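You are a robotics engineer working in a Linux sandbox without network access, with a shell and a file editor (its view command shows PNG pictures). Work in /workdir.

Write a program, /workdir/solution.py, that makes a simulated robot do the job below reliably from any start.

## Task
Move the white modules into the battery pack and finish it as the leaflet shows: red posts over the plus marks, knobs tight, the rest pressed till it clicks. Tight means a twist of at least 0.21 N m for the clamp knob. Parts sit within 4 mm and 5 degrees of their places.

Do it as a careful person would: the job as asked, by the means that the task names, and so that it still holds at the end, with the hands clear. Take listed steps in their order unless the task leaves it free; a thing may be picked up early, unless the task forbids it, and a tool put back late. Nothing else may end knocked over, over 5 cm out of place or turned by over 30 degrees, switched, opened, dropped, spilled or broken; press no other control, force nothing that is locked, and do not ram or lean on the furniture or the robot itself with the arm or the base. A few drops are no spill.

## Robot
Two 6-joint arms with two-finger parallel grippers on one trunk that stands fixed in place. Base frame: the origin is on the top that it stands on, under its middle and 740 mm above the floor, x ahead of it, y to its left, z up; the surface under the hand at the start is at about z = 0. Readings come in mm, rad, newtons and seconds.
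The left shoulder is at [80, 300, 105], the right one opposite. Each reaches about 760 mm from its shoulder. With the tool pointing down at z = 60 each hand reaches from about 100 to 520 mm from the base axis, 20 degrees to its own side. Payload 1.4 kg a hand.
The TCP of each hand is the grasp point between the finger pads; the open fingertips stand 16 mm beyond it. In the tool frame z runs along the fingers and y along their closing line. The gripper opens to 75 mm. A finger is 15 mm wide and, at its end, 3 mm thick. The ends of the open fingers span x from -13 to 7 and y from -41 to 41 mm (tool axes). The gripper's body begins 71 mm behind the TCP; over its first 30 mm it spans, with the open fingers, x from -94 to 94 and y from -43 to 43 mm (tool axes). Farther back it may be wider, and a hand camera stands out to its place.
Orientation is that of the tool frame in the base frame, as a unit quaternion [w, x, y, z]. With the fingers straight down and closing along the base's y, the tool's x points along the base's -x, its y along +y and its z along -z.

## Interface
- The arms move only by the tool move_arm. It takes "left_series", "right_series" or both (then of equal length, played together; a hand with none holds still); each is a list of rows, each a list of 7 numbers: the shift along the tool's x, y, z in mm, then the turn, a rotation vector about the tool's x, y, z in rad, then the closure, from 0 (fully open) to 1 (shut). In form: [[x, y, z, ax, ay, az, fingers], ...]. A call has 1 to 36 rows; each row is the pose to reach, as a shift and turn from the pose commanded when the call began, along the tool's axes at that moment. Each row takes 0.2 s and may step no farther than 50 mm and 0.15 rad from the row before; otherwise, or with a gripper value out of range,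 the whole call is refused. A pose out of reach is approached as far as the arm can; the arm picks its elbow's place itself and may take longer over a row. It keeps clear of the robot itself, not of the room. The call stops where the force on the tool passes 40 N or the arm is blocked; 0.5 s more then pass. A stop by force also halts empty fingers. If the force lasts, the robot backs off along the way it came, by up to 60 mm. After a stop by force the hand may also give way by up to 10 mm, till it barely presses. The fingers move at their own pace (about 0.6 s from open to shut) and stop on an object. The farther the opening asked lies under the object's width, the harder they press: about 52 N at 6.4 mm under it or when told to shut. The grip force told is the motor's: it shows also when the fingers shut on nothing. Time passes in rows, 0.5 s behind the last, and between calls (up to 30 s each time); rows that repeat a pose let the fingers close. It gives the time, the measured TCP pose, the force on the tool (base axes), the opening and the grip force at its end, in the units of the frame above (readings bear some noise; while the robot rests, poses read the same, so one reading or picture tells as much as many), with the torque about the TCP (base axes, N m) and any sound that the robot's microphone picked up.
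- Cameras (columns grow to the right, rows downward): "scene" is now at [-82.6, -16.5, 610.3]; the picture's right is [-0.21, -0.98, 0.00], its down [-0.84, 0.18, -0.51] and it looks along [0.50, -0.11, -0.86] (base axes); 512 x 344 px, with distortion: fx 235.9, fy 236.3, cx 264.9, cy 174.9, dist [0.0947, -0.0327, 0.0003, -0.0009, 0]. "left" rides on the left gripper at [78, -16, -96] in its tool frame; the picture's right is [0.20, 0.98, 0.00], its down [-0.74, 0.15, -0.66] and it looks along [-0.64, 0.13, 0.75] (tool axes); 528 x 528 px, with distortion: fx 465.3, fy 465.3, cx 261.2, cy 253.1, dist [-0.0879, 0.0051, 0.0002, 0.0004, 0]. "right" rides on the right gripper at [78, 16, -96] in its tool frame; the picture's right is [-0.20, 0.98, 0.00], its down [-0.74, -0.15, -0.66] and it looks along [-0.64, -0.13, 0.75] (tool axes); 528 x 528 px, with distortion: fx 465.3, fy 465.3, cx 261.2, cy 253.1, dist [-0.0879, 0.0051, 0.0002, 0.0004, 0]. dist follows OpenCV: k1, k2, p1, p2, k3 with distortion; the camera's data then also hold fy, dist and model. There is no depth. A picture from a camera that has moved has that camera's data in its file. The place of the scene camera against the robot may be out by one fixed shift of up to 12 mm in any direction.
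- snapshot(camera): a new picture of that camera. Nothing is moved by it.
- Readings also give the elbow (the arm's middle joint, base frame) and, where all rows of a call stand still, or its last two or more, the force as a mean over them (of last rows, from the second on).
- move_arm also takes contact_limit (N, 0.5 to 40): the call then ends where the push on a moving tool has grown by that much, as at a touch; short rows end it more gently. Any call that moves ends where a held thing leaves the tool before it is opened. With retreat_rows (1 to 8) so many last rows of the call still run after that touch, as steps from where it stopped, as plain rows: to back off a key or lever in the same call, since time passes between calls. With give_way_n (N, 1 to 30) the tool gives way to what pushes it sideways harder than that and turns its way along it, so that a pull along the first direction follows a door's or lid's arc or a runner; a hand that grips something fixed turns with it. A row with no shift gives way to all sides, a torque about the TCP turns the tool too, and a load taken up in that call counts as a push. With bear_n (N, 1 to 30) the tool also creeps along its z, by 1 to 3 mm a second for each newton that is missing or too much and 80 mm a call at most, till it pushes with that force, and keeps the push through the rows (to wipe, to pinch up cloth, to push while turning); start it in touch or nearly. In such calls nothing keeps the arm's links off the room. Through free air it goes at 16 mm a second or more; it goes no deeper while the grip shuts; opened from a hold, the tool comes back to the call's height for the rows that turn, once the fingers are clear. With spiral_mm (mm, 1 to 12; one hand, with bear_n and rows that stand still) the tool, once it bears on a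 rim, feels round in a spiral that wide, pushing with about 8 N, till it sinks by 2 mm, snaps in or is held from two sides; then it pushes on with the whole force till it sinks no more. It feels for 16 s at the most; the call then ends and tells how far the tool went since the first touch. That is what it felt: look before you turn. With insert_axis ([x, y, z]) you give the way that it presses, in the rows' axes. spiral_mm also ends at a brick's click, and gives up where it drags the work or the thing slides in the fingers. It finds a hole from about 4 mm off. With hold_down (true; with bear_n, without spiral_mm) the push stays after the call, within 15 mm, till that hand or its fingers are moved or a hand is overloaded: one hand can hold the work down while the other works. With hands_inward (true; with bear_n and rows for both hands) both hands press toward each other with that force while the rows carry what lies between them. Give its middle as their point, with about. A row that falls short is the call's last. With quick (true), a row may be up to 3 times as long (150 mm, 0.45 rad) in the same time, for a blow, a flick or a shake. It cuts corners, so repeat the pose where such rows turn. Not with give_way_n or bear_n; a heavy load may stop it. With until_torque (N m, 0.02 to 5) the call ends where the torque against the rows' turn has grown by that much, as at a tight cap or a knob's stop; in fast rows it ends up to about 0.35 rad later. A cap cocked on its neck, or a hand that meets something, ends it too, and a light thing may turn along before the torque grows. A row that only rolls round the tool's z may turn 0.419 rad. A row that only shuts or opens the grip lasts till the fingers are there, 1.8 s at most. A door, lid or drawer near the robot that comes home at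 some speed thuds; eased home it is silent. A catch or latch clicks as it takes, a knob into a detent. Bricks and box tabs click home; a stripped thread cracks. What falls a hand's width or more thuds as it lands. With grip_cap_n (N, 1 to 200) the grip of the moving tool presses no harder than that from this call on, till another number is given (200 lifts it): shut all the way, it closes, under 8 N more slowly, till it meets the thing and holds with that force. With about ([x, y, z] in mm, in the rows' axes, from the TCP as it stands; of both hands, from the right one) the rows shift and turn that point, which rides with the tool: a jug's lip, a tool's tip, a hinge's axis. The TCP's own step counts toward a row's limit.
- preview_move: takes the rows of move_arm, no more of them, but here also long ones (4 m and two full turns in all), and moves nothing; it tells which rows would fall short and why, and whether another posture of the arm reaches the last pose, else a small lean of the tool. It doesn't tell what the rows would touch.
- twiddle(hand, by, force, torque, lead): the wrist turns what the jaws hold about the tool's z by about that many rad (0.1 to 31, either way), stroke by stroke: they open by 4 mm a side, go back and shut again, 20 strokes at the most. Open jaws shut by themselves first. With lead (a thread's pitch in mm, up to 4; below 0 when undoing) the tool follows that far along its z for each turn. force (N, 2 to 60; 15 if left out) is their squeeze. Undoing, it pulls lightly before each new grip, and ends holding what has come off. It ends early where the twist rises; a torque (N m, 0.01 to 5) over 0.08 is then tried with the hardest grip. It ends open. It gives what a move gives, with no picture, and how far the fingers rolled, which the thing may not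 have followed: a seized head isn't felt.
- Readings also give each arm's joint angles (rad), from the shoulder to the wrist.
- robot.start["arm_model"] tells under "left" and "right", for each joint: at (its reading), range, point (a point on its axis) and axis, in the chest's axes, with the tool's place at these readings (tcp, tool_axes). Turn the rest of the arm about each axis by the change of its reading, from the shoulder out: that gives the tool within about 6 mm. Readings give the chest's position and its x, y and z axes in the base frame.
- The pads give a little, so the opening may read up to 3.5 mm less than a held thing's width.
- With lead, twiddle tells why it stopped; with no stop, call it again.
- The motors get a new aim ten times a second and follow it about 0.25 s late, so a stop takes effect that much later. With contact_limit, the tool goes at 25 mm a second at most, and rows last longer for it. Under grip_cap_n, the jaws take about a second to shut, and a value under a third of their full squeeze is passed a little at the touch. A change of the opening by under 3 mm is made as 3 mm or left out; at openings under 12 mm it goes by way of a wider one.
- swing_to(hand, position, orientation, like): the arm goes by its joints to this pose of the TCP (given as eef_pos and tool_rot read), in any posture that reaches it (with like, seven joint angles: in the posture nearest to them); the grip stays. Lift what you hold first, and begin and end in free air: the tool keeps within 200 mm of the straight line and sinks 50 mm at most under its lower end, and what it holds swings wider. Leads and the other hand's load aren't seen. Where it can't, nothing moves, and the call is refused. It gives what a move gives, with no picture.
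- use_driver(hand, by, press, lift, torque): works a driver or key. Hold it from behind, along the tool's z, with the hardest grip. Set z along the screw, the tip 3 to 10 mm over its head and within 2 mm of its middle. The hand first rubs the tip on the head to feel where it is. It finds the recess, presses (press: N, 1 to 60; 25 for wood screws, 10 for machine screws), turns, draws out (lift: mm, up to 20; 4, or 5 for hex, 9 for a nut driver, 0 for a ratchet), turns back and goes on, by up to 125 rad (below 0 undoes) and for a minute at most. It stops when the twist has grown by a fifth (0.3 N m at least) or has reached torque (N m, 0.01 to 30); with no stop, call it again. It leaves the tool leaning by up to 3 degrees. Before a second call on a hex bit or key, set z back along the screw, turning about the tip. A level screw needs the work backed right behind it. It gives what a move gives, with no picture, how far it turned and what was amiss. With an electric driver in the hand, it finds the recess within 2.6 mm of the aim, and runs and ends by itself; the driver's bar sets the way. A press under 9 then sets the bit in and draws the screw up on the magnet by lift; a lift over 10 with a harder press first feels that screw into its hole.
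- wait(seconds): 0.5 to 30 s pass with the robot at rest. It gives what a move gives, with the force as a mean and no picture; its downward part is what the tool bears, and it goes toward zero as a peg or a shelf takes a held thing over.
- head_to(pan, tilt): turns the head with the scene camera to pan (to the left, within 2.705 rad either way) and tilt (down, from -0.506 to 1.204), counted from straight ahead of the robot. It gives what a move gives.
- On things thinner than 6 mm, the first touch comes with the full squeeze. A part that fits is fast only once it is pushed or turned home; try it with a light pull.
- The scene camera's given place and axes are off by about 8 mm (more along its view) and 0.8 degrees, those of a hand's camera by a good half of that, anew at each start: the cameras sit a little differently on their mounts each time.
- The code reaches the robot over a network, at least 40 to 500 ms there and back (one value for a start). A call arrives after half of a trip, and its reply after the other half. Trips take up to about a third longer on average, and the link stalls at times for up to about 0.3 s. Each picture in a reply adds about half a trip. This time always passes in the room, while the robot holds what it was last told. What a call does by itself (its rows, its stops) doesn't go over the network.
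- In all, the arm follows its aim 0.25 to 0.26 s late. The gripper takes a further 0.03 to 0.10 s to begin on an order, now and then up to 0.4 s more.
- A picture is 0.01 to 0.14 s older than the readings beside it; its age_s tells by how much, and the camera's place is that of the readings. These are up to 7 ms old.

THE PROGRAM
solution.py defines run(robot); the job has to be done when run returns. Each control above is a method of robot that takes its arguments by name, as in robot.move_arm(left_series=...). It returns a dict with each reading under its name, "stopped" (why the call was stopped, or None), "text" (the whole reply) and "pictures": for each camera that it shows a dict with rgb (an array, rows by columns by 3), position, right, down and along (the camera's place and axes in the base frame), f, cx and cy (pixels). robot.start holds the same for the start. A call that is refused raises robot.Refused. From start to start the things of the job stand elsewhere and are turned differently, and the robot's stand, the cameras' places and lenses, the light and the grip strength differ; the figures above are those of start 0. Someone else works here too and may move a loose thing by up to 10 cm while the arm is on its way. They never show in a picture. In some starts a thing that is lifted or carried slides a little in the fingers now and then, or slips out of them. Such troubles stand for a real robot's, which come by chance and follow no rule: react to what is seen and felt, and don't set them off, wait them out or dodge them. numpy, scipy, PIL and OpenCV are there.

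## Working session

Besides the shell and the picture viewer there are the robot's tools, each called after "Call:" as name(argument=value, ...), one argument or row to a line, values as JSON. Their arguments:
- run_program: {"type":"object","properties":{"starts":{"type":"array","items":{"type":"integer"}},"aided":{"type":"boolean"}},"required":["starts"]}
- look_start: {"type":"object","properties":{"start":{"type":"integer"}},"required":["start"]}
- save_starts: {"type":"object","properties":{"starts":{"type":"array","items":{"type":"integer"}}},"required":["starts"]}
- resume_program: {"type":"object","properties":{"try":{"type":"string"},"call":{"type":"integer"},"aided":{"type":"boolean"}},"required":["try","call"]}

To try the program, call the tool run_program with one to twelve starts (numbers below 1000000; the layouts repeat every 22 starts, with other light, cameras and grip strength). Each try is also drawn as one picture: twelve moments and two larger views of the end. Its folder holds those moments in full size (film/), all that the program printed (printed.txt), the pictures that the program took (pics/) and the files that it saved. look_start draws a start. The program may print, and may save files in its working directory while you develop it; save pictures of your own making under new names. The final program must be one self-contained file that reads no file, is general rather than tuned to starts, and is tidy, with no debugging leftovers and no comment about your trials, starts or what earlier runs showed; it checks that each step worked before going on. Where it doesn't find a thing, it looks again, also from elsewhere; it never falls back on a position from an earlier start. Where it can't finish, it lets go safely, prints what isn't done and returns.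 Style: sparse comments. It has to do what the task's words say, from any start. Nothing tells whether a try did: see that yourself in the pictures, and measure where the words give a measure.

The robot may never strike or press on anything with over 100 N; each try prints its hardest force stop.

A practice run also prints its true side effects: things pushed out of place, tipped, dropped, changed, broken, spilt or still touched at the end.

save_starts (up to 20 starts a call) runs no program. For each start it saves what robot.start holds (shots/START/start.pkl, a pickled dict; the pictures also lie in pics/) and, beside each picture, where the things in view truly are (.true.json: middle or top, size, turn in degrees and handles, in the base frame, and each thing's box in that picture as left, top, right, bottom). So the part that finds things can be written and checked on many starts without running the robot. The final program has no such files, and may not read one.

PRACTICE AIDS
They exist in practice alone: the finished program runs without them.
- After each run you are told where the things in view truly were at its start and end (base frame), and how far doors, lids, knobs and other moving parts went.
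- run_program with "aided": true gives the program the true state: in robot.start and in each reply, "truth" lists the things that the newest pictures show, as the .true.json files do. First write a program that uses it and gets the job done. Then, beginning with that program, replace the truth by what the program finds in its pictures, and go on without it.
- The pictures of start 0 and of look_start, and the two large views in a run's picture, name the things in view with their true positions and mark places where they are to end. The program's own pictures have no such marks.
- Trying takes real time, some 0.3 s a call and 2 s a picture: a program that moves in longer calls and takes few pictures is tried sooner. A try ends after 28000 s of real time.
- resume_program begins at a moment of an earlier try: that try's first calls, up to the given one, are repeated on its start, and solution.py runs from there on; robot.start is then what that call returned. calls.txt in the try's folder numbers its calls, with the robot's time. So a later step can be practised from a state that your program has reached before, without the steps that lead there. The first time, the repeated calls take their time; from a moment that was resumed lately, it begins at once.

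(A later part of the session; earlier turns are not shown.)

```bash
cd /workdir && cat src/a_base.py src/b_shapes.py
```

```text
import collections
import contextlib
import functools
import itertools
import math
import numpy as np
import cv2
from scipy.spatial import ConvexHull
from scipy.spatial.transform import Rotation

HANDS = ("left", "right")
SIDE = {"left": 1.0, "right": -1.0}
DEG = math.pi / 180


def rot(v):
    return cv2.Rodrigues(np.asarray(v, float).reshape(3, 1))[0]


def rotvec(R):
    return Rotation.from_matrix(R).as_rotvec()


def rx(a):
    c, s = math.cos(a), math.sin(a)
    return np.array([[1, 0, 0], [0, c, -s], [0, s, c]])


def ry(a):
    c, s = math.cos(a), math.sin(a)
    return np.array([[c, 0, s], [0, 1, 0], [-s, 0, c]])


def rz(a):
    c, s = math.cos(a), math.sin(a)
    return np.array([[c, -s, 0], [s, c, 0], [0, 0, 1]])


def pose(p=(0, 0, 0), R=None):
    T = np.eye(4)
    T[:3, 3] = p
    if R is not None:
        T[:3, :3] = R
    return T


def flat(x, y, yaw, z=0.0):
    return pose((x, y, z), rz(yaw))


def inv(T):
    return pose(-T[:3, :3].T @ T[:3, 3], T[:3, :3].T)


def apply(T, P):
    return np.asarray(P, float) @ T[:3, :3].T + T[:3, 3]


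def shifted(T, d):
    return pose(T[:3, 3] + d, T[:3, :3])


def yaw_of(T):
    return math.atan2(T[1, 0] - T[0, 1], T[0, 0] + T[1, 1])


def wrap(a, period=2 * math.pi):
    return (a + period / 2) % period - period / 2


def unit(v):
    v = np.asarray(v, float)
    return v / (np.linalg.norm(v) + 1e-12)


def angle_between(A, B):
    return math.acos(min(1.0, max(-1.0, (np.trace(A[:3, :3].T @ B[:3, :3]) - 1) / 2)))


def blend(A, B, s):
    return pose(A[:3, 3] + s * (B[:3, 3] - A[:3, 3]), A[:3, :3] @ rot(s * rotvec(A[:3, :3].T @ B[:3, :3])))


def cross_matrix(v):
    return np.array([[0, -v[2], v[1]], [v[2], 0, -v[0]], [-v[1], v[0], 0]])


def nudged(T, d):
    """T shifted by d[:3] and turned about its own origin by d[3:], both in the outer frame's axes."""
    return pose(T[:3, 3] + d[:3], rot(d[3:]) @ T[:3, :3])


def difference(A, B):
    return np.concatenate([A[:3, 3] - B[:3, 3], rotvec(A[:3, :3] @ B[:3, :3].T)])


def lever(r):
    """Carries a shift and turn over to a point r farther on."""
    M = np.eye(6)
    M[:3, 3:] = -cross_matrix(r)
    return M


def both_turned(R):
    return np.kron(np.eye(2), R[:3, :3])


def spread(shift, turn):
    return np.concatenate([np.broadcast_to(shift, 3), np.broadcast_to(turn, 3) * DEG])


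def from_quat(q):
    return Rotation.from_quat([q[1], q[2], q[3], q[0]]).as_matrix()


def to_quat(R):
    x, y, z, w = Rotation.from_matrix(R).as_quat()
    return [float(w), float(x), float(y), float(z)]


# Arm kinematics. Joints: pan, shoulder, elbow, wrist pitch, wrist yaw, roll; signs as for the right arm.

UPPER, FORE, FORE_BEND, WRIST = 264.0, math.hypot(245, 60), math.atan2(60, 245), 74.0
TOOL = np.array([44.0, 0.0, 166.3])
JOINTS = ((2, (0, 0, 105)), (1, (20, 0, 0)), (1, (0, 0, UPPER)), (1, (-60, 0, 245)), (0, (0, 0, WRIST)), (2, (0, 0, 0)))
Q_LOW = np.array([-2.58, -1.535, 0.035, -1.535, -1.535, -2.059])
Q_HIGH = np.array([2.58, 2.059, 3.054, 1.535, 1.535, 2.059])
LEAST_ELBOW = 0.435
LINK_MASSES = ((1, (0, 0, 132), 1.47), (2, (-54, 0, 121), 0.98), (3, (-40, 0, 55), 0.47), (4, (0, 0, 35), 0.4),
               (5, (5, 0, 85), 0.65))


def arm_foot(hand):
    return np.array([60.0, 300.0 * SIDE[hand], 0.0])


def joints_of(hand, read):
    s = -SIDE[hand]
    return np.array([s * read[0], read[1], read[3], read[4], s * (read[5] - math.pi / 2), s * read[6]])


def joints_as_read(hand, q):
    s = -SIDE[hand]
    return [float(v) for v in (s * q[0], q[1], 0, q[2], q[3], s * q[4] + math.pi / 2, s * q[5])]


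def chain(hand, q):
    """The frames of the six joints and of the tool, for one posture or many."""
    frames, T, c, s = [], pose(arm_foot(hand)), np.cos(q), np.sin(q)
    for k, (axis, origin) in enumerate(JOINTS):
        i, j = (axis + 1) % 3, (axis + 2) % 3
        step = np.zeros(c.shape[:-1] + (4, 4)) + pose(origin)
        step[..., i, i] = step[..., j, j] = c[..., k]
        step[..., j, i], step[..., i, j] = s[..., k], -s[..., k]
        T = T @ step
        frames.append(T)
    return frames + [T @ pose(TOOL)]


def fk(hand, q):
    return chain(hand, q)[-1]


def jacobian(frames):
    axes = np.array([F[:3, axis] for F, (axis, _) in zip(frames, JOINTS)])
    return np.hstack([np.cross(axes, frames[-1][:3, 3] - np.array([F[:3, 3] for F in frames[:6]])), axes]).T


def torque_of(frames, point, force):
    """The joint torques (N m) of a force on the tool."""
    return jacobian(frames).T @ np.concatenate([force, np.cross(point - frames[-1][:3, 3], force)]) / 1000


def own_weight(frames):
    J, torque = jacobian(frames), np.zeros(6)
    for k, centre, mass in LINK_MASSES:
        r, f = apply(frames[k], centre) - frames[-1][:3, 3], -9.81e-3 * mass
        torque[:k + 1] += f * (J[2] + r[1] * J[3] - r[0] * J[4])[:k + 1]
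    return torque


def ik(hand, T, offset=0.0):
    """Joint angles, less an offset, for tool poses, and how far (rad) they stay inside the arm's limits."""
    R = T[..., :3, :3]
    x, y, z = np.moveaxis(T[..., :3, 3] - R @ TOOL - arm_foot(hand), -1, 0)
    pan = np.arctan2(y, x)
    c, s = np.cos(pan)[..., None], np.sin(pan)[..., None]
    ahead, aside = c * R[..., 0, :] + s * R[..., 1, :], c * R[..., 1, :] - s * R[..., 0, :]
    pitch = np.arctan2(ahead[..., 2], R[..., 2, 2]) % (2 * math.pi)
    r, h = np.hypot(x, y) - 20 - WRIST * np.sin(pitch), z - 105 - WRIST * np.cos(pitch)
    span = (r * r + h * h - UPPER ** 2 - FORE ** 2) / (2 * UPPER * FORE)
    bend = np.arccos(np.clip(span, -1, 1))
    shoulder = np.arctan2(r, h) - np.arctan2(FORE * np.sin(bend), UPPER + FORE * np.cos(bend))
    elbow = bend + FORE_BEND
    q = np.stack([pan, shoulder, elbow, pitch - shoulder - elbow, -np.arcsin(np.clip(aside[..., 2], -1, 1)),
                  np.arctan2(aside[..., 0], aside[..., 1])], -1) - offset
    stretch = 0.5 * (bend - 0.3) - np.maximum(span - 1, 0)
    return q, np.minimum(np.minimum(q - Q_LOW, Q_HIGH - q).min(-1), stretch)


def within_limits(q, spare=0.0):
    return np.clip(q, np.where(np.arange(6) == 2, LEAST_ELBOW, Q_LOW) + spare, Q_HIGH - spare)


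def reach(hand, T):
    """Joint angles for a tool pose; where it is out of reach, the tool leans so that its fingers still get there."""
    q, weights = ik(hand, T)[0], np.repeat([1.0, 50.0], 3)
    for _ in range(0 if np.array_equal(q, within_limits(q, 0.02)) else 8):
        free, q = np.ones(6, bool), within_limits(q, 0.02)
        frames = chain(hand, q)
        for _ in range(3):
            J = weights[:, None] * jacobian(frames) * free
            step = np.linalg.solve(J.T @ J + 100 * np.eye(6), J.T @ (weights * difference(T, frames[-1])))
            free &= np.abs(within_limits(q + 1e-3 * step, 0.02) - q) > 5e-4 * np.abs(step)
        q = q + np.clip(step, -0.15, 0.15)
    return within_limits(q, 0.02)


def down(yaw, lean=0.0):
    """Tool axes for fingers pointing down, the camera behind them looking toward yaw, the tips leaning that way."""
    return rz(yaw) @ ry(math.pi - lean)


# Shapes: unions of convex solids, each lofted through rings of corners.

# name: hue (deg), its half width, least and most saturation, least and most brightness (the table's is 1)
COLOURS = {
    "any": (0, 180, 0, 9, 0, 9),
    "table": (141, 10, 0.21, 0.46, 0.3, 1.7),
    "sky": (158, 8, 0.62, 2.5, 0.55, 2.0),
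    "orange": (-41, 13, 0.55, 2.5, 0.4, 1.9),
    "red": (3, 10, 0.5, 2.5, 0.4, 1.6),
    "green": (-159, 17, 0.48, 2.5, 0.25, 1.4),
    "brass": (-78, 10, 0.38, 1.2, 0.45, 1.9),
    "copper": (-36, 14, 0.28, 1.0, 0.35, 1.9),
    "white": (0, 180, 0, 0.09, 0.65, 3.0),
    "paper": (0, 180, 0, 0.17, 0.9, 3.0),
    "steel": (0, 180, 0, 0.08, 0.65, 3.0),
    "shiny": (0, 180, 0, 0.18, 0.25, 3.0),
    "dark": (0, 180, 0, 0.17, 0.0, 0.75),
}
COLOUR_NAMES = list(COLOURS)
ANY, TABLE = 0, 1
METALS = [COLOUR_NAMES.index(name) for name in ("brass", "copper")]
SHADE = np.array([{"dark": -1, "white": 1, "steel": 1}.get(name, 0) for name in COLOURS])


class Solid:
    def __init__(self, rings, colour, rims=True, ribs=True, edges=True, bulk=True):
        """rims, ribs: whether the creases along and across the rings show; bulk: whether things can run into it."""
        rings = np.asarray(rings, float)
        m, n = rings.shape[:2]
        self.corners = rings.reshape(-1, 3)
        self.colour, self.bulk = COLOUR_NAMES.index(colour), bulk
        k = np.arange(n)
        nxt = (k + 1) % n
        sides = np.cross(rings[1:, nxt] - rings[:-1], rings[1:] - rings[:-1, nxt]).reshape(-1, 3)
        ends = [np.cross(r, r[nxt]).sum(0) for r in (rings[0], rings[-1])]
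        normals = np.vstack([sides, ends])
        normals /= np.linalg.norm(normals, axis=1, keepdims=True)
        on = np.vstack([rings[:-1].reshape(-1, 3), rings[0, 0], rings[-1, 0]])
        normals *= np.sign(np.sum(normals * (on - self.corners.mean(0)), axis=1, keepdims=True))
        self.planes = np.column_stack([normals, np.sum(normals * on, axis=1)])
        low, top, rows = (m - 1) * n, (m - 1) * n + 1, []
        thin = np.linalg.norm(rings[-1, 0] - rings[0, 0]) < 0.2
        for j in range(m - 1 if thin else 0, m):
            rows += [(j * n + i, j * n + nxt[i], (j - 1) * n + i if j else low, j * n + i if j < m - 1 else top, rims)
                     for i in k]
        for j in range(0 if thin else m - 1):
            rows += [(j * n + i, (j + 1) * n + i, j * n + (i - 1) % n, j * n + i, ribs) for i in k]
        self.wires = np.array(rows, int)[:, :2]
        self.edges = np.array(rows if edges else [], int).reshape(-1, 5)

    def moved(self, T):
        self.corners = apply(T, self.corners)
        normals = self.planes[:, :3] @ T[:3, :3].T
        self.planes = np.column_stack([normals, self.planes[:, 3] + normals @ T[:3, 3]])
        return self


def oblong(x0, x1, y0, y1, z, cut=0.0):
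    if cut:
        return [(x0 + cut, y0, z), (x1 - cut, y0, z), (x1, y0 + cut, z), (x1, y1 - cut, z),
                (x1 - cut, y1, z), (x0 + cut, y1, z), (x0, y1 - cut, z), (x0, y0 + cut, z)]
    return [(x0, y0, z), (x1, y0, z), (x1, y1, z), (x0, y1, z)]


def box(x, y, hx, hy, z0, z1, colour, bevel=0.0, **kw):
    rings = [oblong(x - hx, x + hx, y - hy, y + hy, z) for z in (z0, z1 - bevel)]
    if bevel:
        rings.append(oblong(x - hx + bevel, x + hx - bevel, y - hy + bevel, y + hy - bevel, z1))
    return Solid(rings, colour, **kw)


def pillow(x, y, hx, hy, z0, z1, colour, radius, **kw):
    c = 0.586 * radius
    rings = [oblong(x - hx + i, x + hx - i, y - hy + i, y + hy - i, z, c - 0.586 * i)
             for z, i in ((z0, c), (z0 + c, 0), (z1 - c, 0), (z1, c))]
    return Solid(rings, colour, rims=False, ribs=False, **kw)


def turned(x, y, profile, colour, n=16, **kw):
    a = np.arange(n) * 2 * math.pi / n
    grow = 1.0 if n < 12 else 2 / (1 + math.cos(math.pi / n))
    rings = [np.column_stack([x + grow * r * np.cos(a), y + grow * r * np.sin(a), z + 0 * a]) for r, z in profile]
    return Solid(rings, colour, **{"ribs": False, **kw})


def mark(x, y, hx, hy, z, colour):
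    return box(x, y, hx, hy, z - 0.05, z + 0.05, colour, bulk=False)


def dot(x, y, r, z, colour):
    return turned(x, y, ((r, z - 0.05), (r, z + 0.05)), colour, bulk=False)


def socket(x, y, hx, hy, wall, z0, z1, colour, bevel=1.5):
    walls = []
    for s in (-1, 1):
        for outer, inner in (((x + s * hx, y, 0, hy), (-s * wall, 0)), ((x, y + s * hy, hx, 0), (0, -s * wall))):
            cx, cy, ax, ay = outer
            rings = []
            for z, part in ((z0, 1.0), (z1 - bevel, 1.0), (z1, 1 - bevel / wall)):
                xs = sorted((cx - ax, cx + ax + part * inner[0]))
                ys = sorted((cy - ay, cy + ay + part * inner[1]))
                rings.append(oblong(*xs, *ys, z))
            walls.append(Solid(rings, colour))
    return walls


class Shape:
    def __init__(self, solids):
        self.solids = solids
        corner_at = np.cumsum([0] + [len(s.corners) for s in solids])
        face_at = np.cumsum([0] + [len(s.planes) for s in solids])
        self.corners = np.vstack([s.corners for s in solids])
        self.planes = np.vstack([s.planes for s in solids])
        self.solid_of_face = np.repeat(np.arange(len(solids)), np.diff(face_at))
        self.edges = np.vstack([s.edges + (c, c, f, f, 0) for s, c, f in zip(solids, corner_at, face_at)])
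        self.colours = np.array([s.colour for s in solids])
        self.low, self.high = self.corners.min(0), self.corners.max(0)
        self.middle = (self.low + self.high) / 2
        self.radius = float(np.linalg.norm(self.corners - self.middle, axis=1).max())
        self.hull = self.corners[ConvexHull(self.corners).vertices]

    def cast(self, eye, rays):
        """For rays from eye (shape's frame): the inverse depth of the first hit, 0 for a miss, and its solid."""
        den = self.planes[:, 3] - self.planes[:, :3] @ eye
        den[np.abs(den) < 1e-3] = 1e-3
        slopes = (self.planes[:, :3] / den[:, None]).astype(np.float32)
        rays = rays.astype(np.float32)
        front = den < 0
        ids, first = np.unique(self.solid_of_face[front], return_index=True)
        back = ~front & np.isin(self.solid_of_face, ids)
        if not len(ids):
            return np.zeros(len(rays)), np.zeros(len(rays), int)
        enter = np.minimum.reduceat(slopes[front] @ rays.T, first)
        leave = np.maximum.reduceat(slopes[back] @ rays.T, np.unique(self.solid_of_face[back], return_index=True)[1])
        enter[enter < np.maximum(leave, 0)] = 0
        best = enter.argmax(0)
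        return enter[best, np.arange(len(rays))], ids[best]

    def body(self):
        """Points along the edges of the bulky solids, these solids' planes, and where each solid's planes begin."""
        solids, points = [s for s in self.solids if s.bulk], []
        for solid in solids:
            for a, b in solid.corners[solid.wires]:
                points.append(np.linspace(a, b, int(np.linalg.norm(b - a) / 7) + 2))
        points = np.vstack(points)
        points = points[np.unique(np.round(points / 1.5), axis=0, return_index=True)[1]]
        return points, np.vstack([s.planes for s in solids]), np.cumsum([0] + [len(s.planes) for s in solids[:-1]])

    def skin(self):
        """Points on the surface, from its middle and denser where a colour is rare; the way each faces, and its colour."""
        size, rng, found = self.high - self.low, np.random.default_rng(0), []
        areas = size.prod() / size
        for axis, side in itertools.product(range(3), (-1, 1)):
            normal = side * np.eye(3)[axis]
            eye = self.middle + 3000 * normal
            rays = self.low + size * rng.random((int(2000 * areas[axis] / areas.sum()), 3)) - eye
            near, solid = self.cast(eye, rays)
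            found += [(*(eye + ray / w - self.middle), *normal, self.colours[k]) for ray, w, k in zip(rays, near, solid) if w > 0]
        found = np.array([row for row in found if row[6] != ANY], np.float32)
        chances = np.bincount(found[:, 6].astype(int))[found[:, 6].astype(int)] ** -0.5
        found = rng.choice(found, 220, replace=False, p=chances / chances.sum())
        return found[:, :3], found[:, 3:6], found[:, 6].astype(int)

    def distance(self, P, most):
        """At most the distance from the nearest of these points; below 0 for one inside."""
        P = P[np.all((P > self.low - most) & (P < self.high + most), axis=1)]
        if not len(P):
            return most
        _, planes, first = self.body
        return min(most, np.maximum.reduceat(planes[:, :3] @ P.T - planes[:, 3:], first).min())


def gap_between(a, A, b, B, most):
    if np.linalg.norm(apply(A, a.middle) - apply(B, b.middle)) > a.radius + b.radius + most:
        return most
    M = inv(A) @ B
    hull = apply(M, b.hull)
    if np.any(hull.min(0) > a.high + most) or np.any(hull.max(0) < a.low - most):
        return most
    return min(a.distance(apply(M, b.body[0]), most), b.distance(apply(inv(M), a.body[0]), most))
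```

```bash
cd /workdir && cat src/c_models.py src/g_arm.py
```

```text
# The robot. A finger, in the tool's frame: height, least and greatest x, inner and outer face.

FINGER = ((16.0, -5.7, 6.0, 0.0, 2.9), (-11.4, -30.3, 6.2, 0.85, 7.7), (-52.0, -53.5, 6.3, 2.0, 24.5),
          (-71.0, -94.0, 8.0, 2.0, 25.0))
ARM_BOXES = ([(5, 46, 44, -105, 35)], [(0, 32, 38, -30, 295)], [(-25, 58, 40, -36, 110), (-55, 34, 34, 110, 278)],
             [(0, 38, 38, -30, 105), (-62, 34, 30, 30, 104)], [(0, 36, 36, -30, 30)], [(0, 36, 36, 0, 70)],
             [(0, 98, 66, -125, -66), (-20, 30, 42, -66, 16)])
LINKS, BERTHS = ([Shape([box(x, 0, hx + more, hy + more, z0 - more, z1 + more, "any", edges=False) for x, hx, hy, z0, z1 in boxes])
                  for boxes in ARM_BOXES[:count]] for count, more in ((6, 0), (7, 20)))
TRUNK = Shape([turned(0, 0, ((58, 0), (58, 14)), "any", edges=False), box(0, 0, 36, 36, 0, 40, "any", edges=False),
               Solid([oblong(x - 26, x + 26, -26, 26, z) for x, z in ((0, 0), (-160, 560))], "any", edges=False)] +
              [box(60, y, 40, hy, 0, z, "any", edges=False) for y in (-300, 300) for hy, z in ((104, 5), (40, 60))])
CASING = Shape([box(-45, 0, 57, 54, -110, -65, "any"), box(35, 0, 30, 25, -135, -105, "any"),
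                box(0, 0, 22, 40, -26, 2, "any").moved(pose((78, 0, -96), ry(-0.71)))])

# The room that the robot itself keeps clear: balls about the hand (centre, radius), and rods (ends, radius).
FINGER_BALLS = np.array([(2, 2, 10, 8), (3, 10, -27, 9), (-4, 13, -58, 18), (-33, 1, -28, 18), (-74, 6, -64, 27)], float)
HAND_BALLS = np.array([(-44, -19, -85, 24), (-44, 19, -85, 24), (-19, 0, -77, 45), (-49, 0, -136, 37), (-50, 0, -176, 43),
                       (88, -19, -109, 16), (65, -9, -117, 14)], float)
WRIST_BLOCK, MAST = (-62, 0, 67, 75), ((0, 0, 0), (-160, 0, 560), 26)
FIXED_RODS = [((32, 0, 33), (-248, 0, 557), 23), ((-14, 0, -39), (1, 0, 29), 51)] + \
    [((64, y - 83, 35), (64, y + 83, 35), 35) for y in (-300, 300)]
SHOULDER_RODS = [((-3, 0, -7), (-3, 0, 37), 46), ((0, 0, 0), (0, 0, UPPER), 31)]
PARKED_RADIUS, WRIST_RADIUS = 60.0, 76.0


def finger_solids(gap, outline=FINGER):
    solids = []
    for s in (-1, 1):
        rings = [oblong(x0, x1, *sorted((s * (gap / 2 + i), s * (gap / 2 + o))), z) for z, x0, x1, i, o in outline]
        solids += [Solid(rings[k:k + 2], "dark", rims=False, ribs=False, edges=k < 2) for k in range(3)]
    return solids


@functools.lru_cache(32)
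def fingers_shape(gap):
    """The room that the fingers take up, their hollow backs filled in."""
    return Shape(finger_solids(gap, [(z, min(x0, z - 20) if z < 0 else x0, *rest) for z, x0, *rest in FINGER]))


@functools.lru_cache(8)
def gripper_shape(gap):
    return Shape([box(-42, 0, 54, 75, -100, -63, "dark", edges=False)] + finger_solids(gap))


# The parts, upright, with the origin in the middle of the foot.

BAY, POST, STUD, FLOOR = 66.0, 43.0, 160.0, 10.0
BOTH = (-1, 1)


def ramp(x0, x1, y0, y1, z0, z1, bevel, inset, colour):
    rings = [oblong(x0, x1, y0, y1, z0), oblong(x0, x1, y0, y1, z1 - bevel),
             oblong(*(np.array([x0, x1, y0, y1]) + bevel * np.array(inset)), z1)]
    return Solid(rings, colour)


def chassis_solids():
    solids = [box(0, -24, 175.6, 89.5, FLOOR - 0.1, FLOOR, "steel"), box(0, -24, 175, 89, 0, FLOOR - 0.2, "any", edges=False)]
    for s in BOTH:
        solids += [ramp(-146.0, 146.0, 58.5, 65.5, FLOOR, 27.5, 2.0, (0, 0, 1, 0), "dark"),
                   ramp(139.7, 146.8, -58.5, 58.5, FLOOR, 38.0, 2.0, (1, 0, 0, 0), "dark"),
                   turned(STUD, 0, ((6, FLOOR), (6, 67)), "shiny"), turned(STUD, 0, ((3, 67), (3, 83), (2, 84)), "shiny")]
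        solids += [ramp(k * BAY - 7.25, k * BAY + 7.25, 48.4, 59.0, FLOOR, 28.0, 2.5, (1, -1, 1, 0), "dark") for k in range(-2, 3)]
        solids += [mark((k - 1.5) * BAY, 36, 11, 2.75, FLOOR, "dark" if k % 2 else "red") for k in range(4)]
        solids += [mark((k - 1.5) * BAY, 36, 2.75, 11, FLOOR, "red") for k in (0, 2)]
        if s < 0:
            for solid in solids[2:]:
                solid.moved(flat(0, 0, math.pi))
    return solids + socket(-75, -94, 25.55, 9.57, 5, FLOOR, 21.2, "dark") + socket(75, -94, 20.55, 12.55, 5, FLOOR, 21.2, "orange")


def module_solids():
    solids = [Solid([oblong(-25 + i, 25 - i, -58 + i, 58 - i, z, 0.8) for z, i in ((0, 1.5), (5, 0.3))], "dark", False, False),
              pillow(0, 0, 25, 58, 4.5, 57, "white", 1.5)]
    for s, colour in ((1, "red"), (-1, "dark")):
        solids += [mark(0, s * 43.3, 21, 11.2, 57, colour), turned(0, s * POST, ((9, 57), (9, 59.5)), colour, n=12),
                   turned(0, s * POST, ((4, 59.5), (4, 70.3), (2.5, 72)), "copper", n=12, rims=False)]
    return solids


def spacer_solids(ribbed=True):
    ribs = [box(0, k * 11.2, 6.7, 2.46, 0, 55.2, "dark", bulk=k % 2 == 0) for k in range(-4, 5) if ribbed]
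    return [box(0, 0, 4.55 if ribbed else 6.7, 47.2, 0, 55.2, "dark"), box(0, 0, 6.7, 11, 55.2, 82.1, "dark", 1.5)] + ribs


def frame_solids():
    return [solid for s in BOTH for solid in (box(0, s * 21, 144, 6, 0, 8, "brass"), box(s * 160, 0, 16, 27, 0, 8, "brass"),
                                              dot(s * STUD, 0, 4.1, 8, "any"))]


def knob_solids():
    return [turned(0, 0, ((7.5, 0), (7.5, 16)), "any"), turned(0, 0, ((15.1, 16), (15.1, 30)), "sky", n=10), dot(0, 0, 3.45, 30, "any")]


def link_solids():
    return [pillow(0, 0, 44, 9.9, 0, 18, "orange", 1.3)] + \
        [dot(s * BAY / 2, 0, r, z, colour) for s in BOTH for r, z, colour in ((6.1, 18, "dark"), (5.4, 0, "any"))]


def cap_solids(colour):
    return [turned(0, 0, ((10, 0), (10, 19), (8, 21)), colour)]


def monitor_solids():
    return [box(0, 0, 20, 4, 0, 11, "dark"), pillow(0, 0, 28.2, 10.9, 9.3, 49.2, "green", 2.2)] + \
        [mark(0, s * 31.2, 23, 8.2, 10.9, "shiny").moved(pose(R=rx(s * math.pi / 2))) for s in BOTH]


def plug_solids():
    return [box(0, 0, 15, 7, 0, 11, "dark"), pillow(0, 0, 21.05, 12.9, 9.4, 27.4, "orange", 2.2), box(0, 0, 12, 5.7, 27, 41, "orange"),
            pillow(0, 0, 24, 8.4, 39.5, 53.7, "orange", 3.5)]


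def stand_solids():
    return [box(0, 0, 84.2, 26, 0, 4, "steel")] + socket(-44, 0, 26.5, 10.5, 5, 4, 16, "steel") + \
        socket(44, 0, 21.6, 13.5, 5, 4, 16, "steel")


def rack_solids():
    return [box(0, 0, 105, 40, 0, 6, "steel")] + [box(k * 44 + s * 9.9, 0, 1.7, 30, 6, 21.6, "shiny") for k in range(-2, 3) for s in BOTH]


def rest_solids():
    return [box(s * 100, 0, 6, 36, 0, 14, "steel") for s in BOTH] + [box(0, 0, 100, 8, 0, 4, "steel")]


def leaflet_solids():
    return [Solid([oblong(-218, 218, -2, 170, 0), oblong(-218, 218, 105, 170, 280)], "any", edges=False)]


def lying(shape, R):
    """The pose in which a shape, turned by R, rests on the table with its middle over the origin."""
    middle = R @ shape.middle
    return pose((-middle[0], -middle[1], -(shape.corners @ R[2]).min()), R)


class Grasp:
    """A pose of the tool in a part's frame. With a skew, the fingers come at entry and turn the part as they shut."""

    def __init__(self, T, width, cost=0.0, skew=0.0, axis=(0, 0, 1), overlap=25.0):
        self.T, self.width, self.cost = T, width, cost
        pads = pose(apply(T, (0, 0, 10)))
        self.entry = pads @ pose(R=rot(skew * np.array(axis))) @ inv(pads) @ T
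        self.span = width / math.cos(skew) + overlap * abs(math.tan(skew))


def pinches(point, across, width, leans, toward=(0, 0, -1), cost=0.0):
    """Grasps that close along across, with the ends of the pads on point, coming in along toward, leant by these degrees."""
    grasps = []
    for y in (unit(across), -unit(across)):
        for lean in leans:
            z = rot(y * lean * DEG) @ toward
            grasps.append(Grasp(pose(point - 10 * z, np.column_stack([np.cross(y, z), y, z])), width, cost))
    return grasps


def fan(most, step):
    return np.arange(-most, most + step / 2, step)


def all_round(z, width, count, first, leans, y=0.0, cost=0.0):
    turns = (first + np.arange(count) / count) * math.pi
    return [g for a in turns for g in pinches((0, y, z), (math.cos(a), math.sin(a), 0), width, leans, cost=cost)]


X, Y, Z = np.eye(3)


def frame_grasps():
    """Those near the middle, from which the camera sees a hole, cost least."""
    grasps = [g for x in fan(66, 22) for a in fan(32, 8) for g in pinches((x, 0, 7.3 + abs(a) / 12), Y, 54, [a], cost=abs(x) / 45)]
    for grasp in grasps:
        holes = apply(inv(grasp.T), [(s * STUD, 0, 8) for s in BOTH]) - (78, 0, -96)
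        grasp.cost += 2.5 * (np.min(holes[:, 0] / holes[:, 2]) < -1.65)
    return grasps


def steep(points, across, width, least, most, toward=(0, 0, -1)):
    leans = np.outer(BOTH, np.arange(least, most + 1, 7)).ravel()
    return [g for point in points for g in pinches(point, across, width, leans, toward, 0.5)]


class Kind:
    def __init__(self, name, solids, count, colour, anchor, period, rests=((0, 0),), mass=0.0, grasps=(), makeshifts=(),
                 falls=(), rightings=(), handles=(), holes=()):
        """colour, anchor: a patch by which it is spotted; period: of its symmetry about z; rests: its turns about x and y;
        makeshifts, handles: grasps that only serve to carry it or to draw it to a better place;
        falls, rightings: its rests and grasps once it has fallen over; holes: where along x its foot takes a post."""
        self.name, self.shape, self.count, self.mass = name, Shape(solids), count, mass
        self.colour, self.anchor, self.period, self.holes = colour, np.array(anchor, float), period * DEG, holes
        self.rests, self.falls = ([lying(self.shape, rx(a * DEG) @ ry(b * DEG)) for a, b in group] for group in (rests, falls))
        self.grasps, self.makeshifts, self.rightings, self.handles = (
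            [g for g in group if gap_between(fingers_shape(round(g.width) + 2), g.T, self.shape, np.eye(4), 1) > -0.4]
            for group in (grasps, makeshifts, rightings, handles))

    def has_fallen(self, T):
        return all(T[2, :3] @ rest[2, :3] < 0.95 for rest in self.rests)


CHASSIS = Kind("chassis", chassis_solids(), 1, "orange", (75, -94, 20), 360)
MODULE = Kind("module", module_solids(), 4, "red", (0, 43, 57), 360, mass=0.42, grasps=pinches((0, 0, 41), X, 50, fan(50, 10)),
              makeshifts=[g for y in fan(40, 20) for g in pinches((0, y, 43), X, 50, fan(60, 10), cost=abs(y) / 30)],
              handles=[g for s in BOTH for g in all_round(68.5, 8, 12, 0, (-56, -48, -40, 40, 48, 56), s * POST, 3.0)],
              falls=((0, 90), (0, -90), (90, 0), (-90, 0)),
              rightings=[g for s in BOTH for y in fan(16, 16) for g in steep([(-10 * s, y, 28.5)], Z, 57, 0, 56, s * X)] +
              steep([(0, y, 40) for y in fan(25, 25)], X, 50, 42, 70))
SPACER = Kind("cooling spacer", spacer_solids(), 5, "dark", (0, 0, 50), 180, mass=0.04,
              grasps=pinches((0, 0, 70), X, 13.4, fan(40, 10)), makeshifts=steep([(0, 0, 70)], X, 13.4, 50, 60),
              falls=((0, 90),), rightings=steep([(3 * s, 0, 70) for s in BOTH], Y, 22, 34, 104))
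FRAME = Kind("clamp frame", frame_solids(), 1, "brass", (0, 0, 8), 180, mass=0.15, grasps=frame_grasps())
KNOB = Kind("clamp knob", knob_solids(), 2, "sky", (0, 0, 26), 36, mass=0.02, grasps=all_round(26, 28.7, 5, 0.1, fan(36, 12)),
            makeshifts=all_round(25, 28.7, 5, 0.1, (-54, -45, 45, 54)),
            falls=((0, 90), (0, 65), (0, 180)), rightings=steep([(0, 0, 23)], Y, 28.7, 41, 174))
LINK = Kind("busbar link", link_solids(), 3, "orange", (0, 0, 14), 180, mass=0.04, grasps=pinches((0, 0, 15), Y, 19.8, fan(40, 10)),
            makeshifts=[g for x in fan(32, 16) for g in pinches((x, 0, 14), Y, 19.8, fan(60, 10), cost=abs(x) / 40)],
            falls=((90, 0), (0, 90), (180, 0)), holes=(-BAY / 2, BAY / 2),
            rightings=[g for s in BOTH for g in steep([(0, -2 * s, 9)], Z, 18, 0, 56, s * Y)] +
            steep([(0, 0, 13)], Y, 19.8, 45, 60) + steep([(0, 0, 5)], Y, 19.8, 0, 56, Z))
CAP_GRASPS = dict(mass=0.01, grasps=all_round(16, 20, 6, 0, fan(36, 12)), makeshifts=all_round(15, 20, 6, 0, (-52, -44, 44, 52)),
                  falls=((0, 90), (0, 180)), holes=(0,),
                  rightings=steep([(2 * s, 0, 14) for s in BOTH], Y, 20, 41, 104) + steep([(0, 0, 7)], Y, 20, 111, 180))
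RED_CAP = Kind("red cap", cap_solids("red"), 1, "red", (0, 0, 14), 1, **CAP_GRASPS)
BLACK_CAP = Kind("black cap", cap_solids("dark"), 1, "dark", (0, 0, 12), 1, **CAP_GRASPS)
MONITOR = Kind("cell monitor", monitor_solids(), 1, "green", (0, 0, 30), 180, ((-90, 0), (0, 0)), mass=0.04,
               grasps=pinches((0, 0, 32), X, 56.4, fan(120, 6)) +
               [g for x in fan(16, 16) for g in pinches((x, 0, 41), Y, 21.8, fan(48, 8), cost=abs(x) / 12)] +
               [g for s in BOTH for g in pinches((21 * s, 0, 34), Y, 21.8, fan(12, 4), ry(38 * DEG * s) @ -Z, 2.5)],
               makeshifts=[g for s in BOTH for z in (20, 41) for g in pinches((0, -4 * s, z), X, 56.4, fan(60, 10), s * Y, 0.5)] +
               [g for s in BOTH for x in fan(12, 12) for g in pinches((x, -s, 24.6), Z, 49.2, fan(60, 10), s * Y, 1.0)],
               falls=((0, 90), (0, 180)),
               rightings=steep([(0, 0, 33)], Y, 21.8, 34, 174) + steep([(0, 0, 32)], X, 56.4, 126, 160))
PLUG = Kind("service plug", plug_solids(), 1, "orange", (0, 0, 30), 180, ((-100, 0), (0, 0)), mass=0.04,
            grasps=pinches((0, 0, 20), X, 42.1, fan(120, 6)) + pinches((0, 0, 46.5), X, 47.5, fan(120, 6), cost=1.5) +
            pinches((0, 0, 46.5), Y, 16.8, fan(50, 10)) +
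            [g for s in BOTH for y, z, width, cost in ((6, 22, 42.1, 0.3), (3.5, 46.5, 47.5, 1.0))
             for g in pinches((0, -y * s, z), X, width, fan(12, 2), rx(56 * DEG * s) @ -Z, cost)],
            makeshifts=[g for s in BOTH for g in pinches((0, -2 * s, 26.8), Z, 53.7, fan(60, 10), s * Y, 1.0) +
                        pinches((0, -3 * s, 19), X, 42.1, fan(70, 7), s * Y, 0.5)],
            falls=((0, 85), (0, 180)),
            rightings=steep([(0, 0, 21)], Y, 25.8, 34, 174) + steep([(0, 0, 20)], X, 42.1, 126, 160))
STAND = Kind("plug stand", stand_solids(), 1, "steel", (0, 0, 4), 360)
RACK = Kind("spacer rack", rack_solids(), 1, "steel", (0, 0, 6), 180)
SLOTS = [pose((k * 44, 0, 6)) for k in range(-2, 3)]
FULL_RACK = Kind("full rack", rack_solids() + [s.moved(T) for T in SLOTS for s in spacer_solids(False)], 1, "dark", (0, 0, 45), 180)
REST = Kind("frame rest", rest_solids(), 1, "steel", (0, 0, 6), 180)
LEAFLET = Kind("leaflet", leaflet_solids(), 1, "white", (0, 0, 0), 360)
KINDS = (CHASSIS, FRAME, MODULE, LINK, PLUG, MONITOR, STAND, KNOB, RED_CAP, FULL_RACK, RACK, SPACER, REST, BLACK_CAP, LEAFLET)


# Driving an arm: its joints are soft and stick, so each is led by what it is expected to trail.

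STIFFNESS = np.array([80.0, 80.0, 80.0, 10.0, 10.0, 10.0])
LEAD = np.array([0.0, 0.0, 0.0, 0.6, 0.6, 0.5])
AIM_NOISE = spread(0.55, 0.115)
FULL_GAP = 75.0


class Trouble(Exception):
    pass


class NoWay(Trouble):
    pass


class Slip(Trouble):
    pass


class Missing(Trouble):
    pass


class Lag:
    """Learns how far each joint rests short of its command, by its load and the way it moved last."""

    def __init__(self):
        self.x = np.zeros((6, 6))
        self.x[:, 2] = np.array([0.45, 0.9, 1.1, 1.35, 1.05, 0.75]) * DEG
        self.x[1:3, 3] = 0.02 * DEG
        sd = np.column_stack([np.full(6, 0.25), 3 / STIFFNESS, [0.15, 0.35, 0.35, 0.35, 0.3, 0.25], 3 / STIFFNESS,
                              np.full(6, 0.1), np.full(6, 0.08)]) * DEG
        self.local = sd[:, 4:]
        self.P = np.array([np.diag(row ** 2) for row in sd])
        self.at = np.zeros(6)

    @staticmethod
    def terms(weight, way):
        return np.column_stack([np.ones(6), weight, way, way * np.abs(weight), np.ones(6), way])

    def expected(self, weight, way):
        return np.sum(self.x * self.terms(weight, way), axis=1)

    def learn(self, q, weight, way, lag, noise):
        keep, self.at = math.exp(-np.abs(q - self.at).max() / 0.6 - 0.02), q
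        fade = np.array([1, 1, 1, 1, keep, keep])
        self.x *= fade
        self.P *= np.outer(fade, fade)
        self.P[:, [4, 5], [4, 5]] += self.local ** 2 * (1 - keep ** 2)
        for j in np.flatnonzero(way):
            h = self.terms(weight, way)[j]
            gain, miss = self.P[j] @ h, lag[j] - h @ self.x[j]
            variance = h @ gain + noise[j]
            variance *= max(1.0, abs(miss) / (2 * math.sqrt(variance)))
            self.x[j] += gain * miss / variance
            self.P[j] -= np.outer(gain, gain) / variance


def eased(count):
    t = np.arange(1, count + 1) / count
    return t * t * (3 - 2 * t)


def ways_along(path):
    """The way in which each joint is to be led in each row of a path, and how far it goes after its last turn."""
    way, extreme, turn, ways = np.zeros(6), path[0], path[0], []
    for q in list(path[2:]) + [path[-1]]:
        moved = q - extreme
        turning = (np.abs(moved) > 0.06 * DEG) & (np.sign(moved) != way)
        way, turn = np.where(turning, np.sign(moved), way), np.where(turning, extreme, turn)
        extreme = np.where(moved * way > 0, q, extreme)
        ways.append(way)
    return np.array(ways), np.where(turn == path[0], np.inf, np.abs(extreme - turn))


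class Arm:
    def __init__(self, robot, world, hand):
        self.robot, self.world, self.hand = robot, world, hand
        self.posture, self.lag = world.arms[hand], Lag()
        self.closure, self.push, self.push_at = 0.0, 0.0, np.zeros(3)
        self.sounds, self.other, self.adrift = [], None, False
        self.read(robot.start)
        self.command = self.reading

    def read(self, reply):
        self.reading = pose(reply[self.hand + "_eef_pos"], from_quat(reply[self.hand + "_tool_rot"]))
        self.posture.q = ik(self.hand, self.reading)[0]
        self.posture.gap = float(reply[self.hand + "_finger_gap"])
        self.torque = np.array(reply[self.hand + "_torque"], float)

    def call(self, name, **arguments):
        reply = getattr(self.robot, name)(**arguments)
        self.read(reply)
        self.other.read(reply)
        if reply.get("heard"):
            self.sounds.append(str(reply["heard"]))
        for arm in (self, self.other) if reply.get("stopped") else ():
            arm.command, arm.adrift = arm.reading, True
        return reply

    def heard(self, *words):
        return any(word in sound for sound in self.sounds for word in words)

    @property
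    def tool(self):
        return self.world.tool(self.hand)

    def anchor(self):
        """Makes the commanded pose a known one; a stop of either arm leaves it unknown."""
        self.push, self.posture.push = 0.0, np.zeros(6)
        T = fk(self.hand, self.led(self.posture.q, np.zeros(6), 0.0)[0])
        self.adrift = True
        with contextlib.suppress(self.robot.Refused):
            if not self.call("swing_to", hand=self.hand, position=T[:3, 3].tolist(), orientation=to_quat(T[:3, :3]),
                             like=joints_as_read(self.hand, self.posture.q))["stopped"]:
                self.command, self.adrift = T, False

    def led(self, q, way, push):
        """The command under which the joints rest at q, pushing down with that force."""
        frames = chain(self.hand, q)
        own, weight = own_weight(frames), self.posture.weight(frames)
        exerted = torque_of(frames, apply(frames[-1], self.push_at), np.array([0, 0, -push]))
        return q + self.lag.expected(weight, way) + (exerted + own - weight) / STIFFNESS, weight, exerted

    def send(self, commands, **limits):
        """Gives True where one of the limits has ended the move."""
        poses = [self.command]
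        for target in commands:
            T = fk(self.hand, within_limits(target, 0.005))
            parts = int(max(np.linalg.norm(T[:3, 3] - poses[-1][:3, 3]) / 46, angle_between(T, poses[-1]) / 0.135)) + 1
            poses += [blend(poses[-1], T, k / parts) for k in range(1, parts + 1)]
        for first in range(1, len(poses), 36):
            steps = [inv(self.command) @ T for T in poses[first:first + 36]]
            rows = [[*D[:3, 3].tolist(), *rotvec(D[:3, :3]).tolist(), self.closure] for D in steps]
            reply = self.call("move_arm", **{self.hand + "_series": rows}, **limits)
            short = any("out of reach" in key for key in reply)
            if reply["stopped"] or short:
                self.command = self.reading
                self.anchor()
            else:
                self.command = poses[first:first + 36][-1]
            if reply["stopped"] and limits:
                return True
            if reply["stopped"]:
                raise (Slip if "left the tool" in reply["stopped"] else Trouble)(reply["stopped"].split(";")[0])
            if any("leant on" in key for key in reply):
                raise Trouble(f"the {self.hand} arm touches something")
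            if short and first + 36 < len(poses):
                raise Trouble(f"the {self.hand} arm falls short")
        return False

    def follow(self, path, push=0.0, touching=False, **limits):
        """Takes the joints through a path of readings, while the downward push goes over to that force."""
        if self.adrift and not self.push:
            self.anchor()
        count = max(len(path), math.ceil(abs(push - self.push) / 4))
        path = np.array([self.posture.q] + list(path) + [path[-1]] * (count - len(path) + 2))
        pushes = self.push + (push - self.push) * np.minimum(np.arange(1, len(path)) / count, 1)
        ways, run = ways_along(path)
        commands = [self.led(q, way, force)[0] + LEAD * step
                    for q, way, force, step in zip(path[1:], ways, pushes, np.diff(path, axis=0))]
        resting, weight, exerted = self.led(path[-1], np.zeros(6), push)
        touching = touching or push or self.push
        self.push, self.posture.push = push, exerted
        if self.send(commands + ([] if push else [resting]), **limits):
            return True
        self.posture.way = np.where(ways[-1] != 0, ways[-1], self.posture.way)
        if not touching:
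            if np.linalg.norm(fk(self.hand, path[-1])[:3, 3] - self.reading[:3, 3]) > 22:
                self.relax()
                raise Trouble(f"the {self.hand} arm is held up")
            LAGS.append((self.hand, self.posture.held and (self.posture.held.kind.name, apply(self.posture.held.T, self.posture.held.shape.middle)), path[-1], self.posture.q, ways[-1], run, self.led(path[-1], ways[-1], 0)[0], len(path))) #dbg
            inverse = np.linalg.pinv(jacobian(chain(self.hand, path[-1])))
            lag = self.lag.expected(weight, ways[-1]) + path[-1] - self.posture.q
            self.lag.learn(path[-1], weight, ways[-1] * (run > 0.5 * DEG), lag, inverse ** 2 @ AIM_NOISE ** 2 + (0.05 * DEG) ** 2)
        return False

    def joints_for(self, T):
        return self.world.joints_for(self.hand, T, self.posture.way)

    def line(self, A, B, step=20.0):
        count = math.ceil(1.5 * max(np.linalg.norm(B[:3, 3] - A[:3, 3]) / step, angle_between(A, B) / 0.08))
        return [self.joints_for(blend(A, B, s)) for s in eased(max(count, 3))]

    def move(self, T, step=20.0, **how):
        return self.follow(self.line(self.tool, T, step), **how)

    def miss(self, T, points):
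        """How far points that ride with the tool are from their places at pose T; height counts for less."""
        return float(np.linalg.norm((apply(self.tool, points) - apply(T, points)) * (1, 1, 0.5), axis=1).max())

    def settle(self, T, points, within, tries=5):
        for attempt in range(tries):
            if self.miss(T, points) < within * (1 + 0.15 * attempt):
                break
            self.move(T, 10)
        return self.miss(T, points)

    def relax(self):
        self.follow([self.posture.q], touching=True)

    def holds(self, width):
        return self.closure == 1 and -5 < self.posture.gap - width < 4.5

    def grip(self, gap):
        self.closure = float(np.clip(1 - gap / FULL_GAP, 0, 1))
        self.call("move_arm", **{self.hand + "_series": [[0.0] * 6 + [self.closure]]})
```

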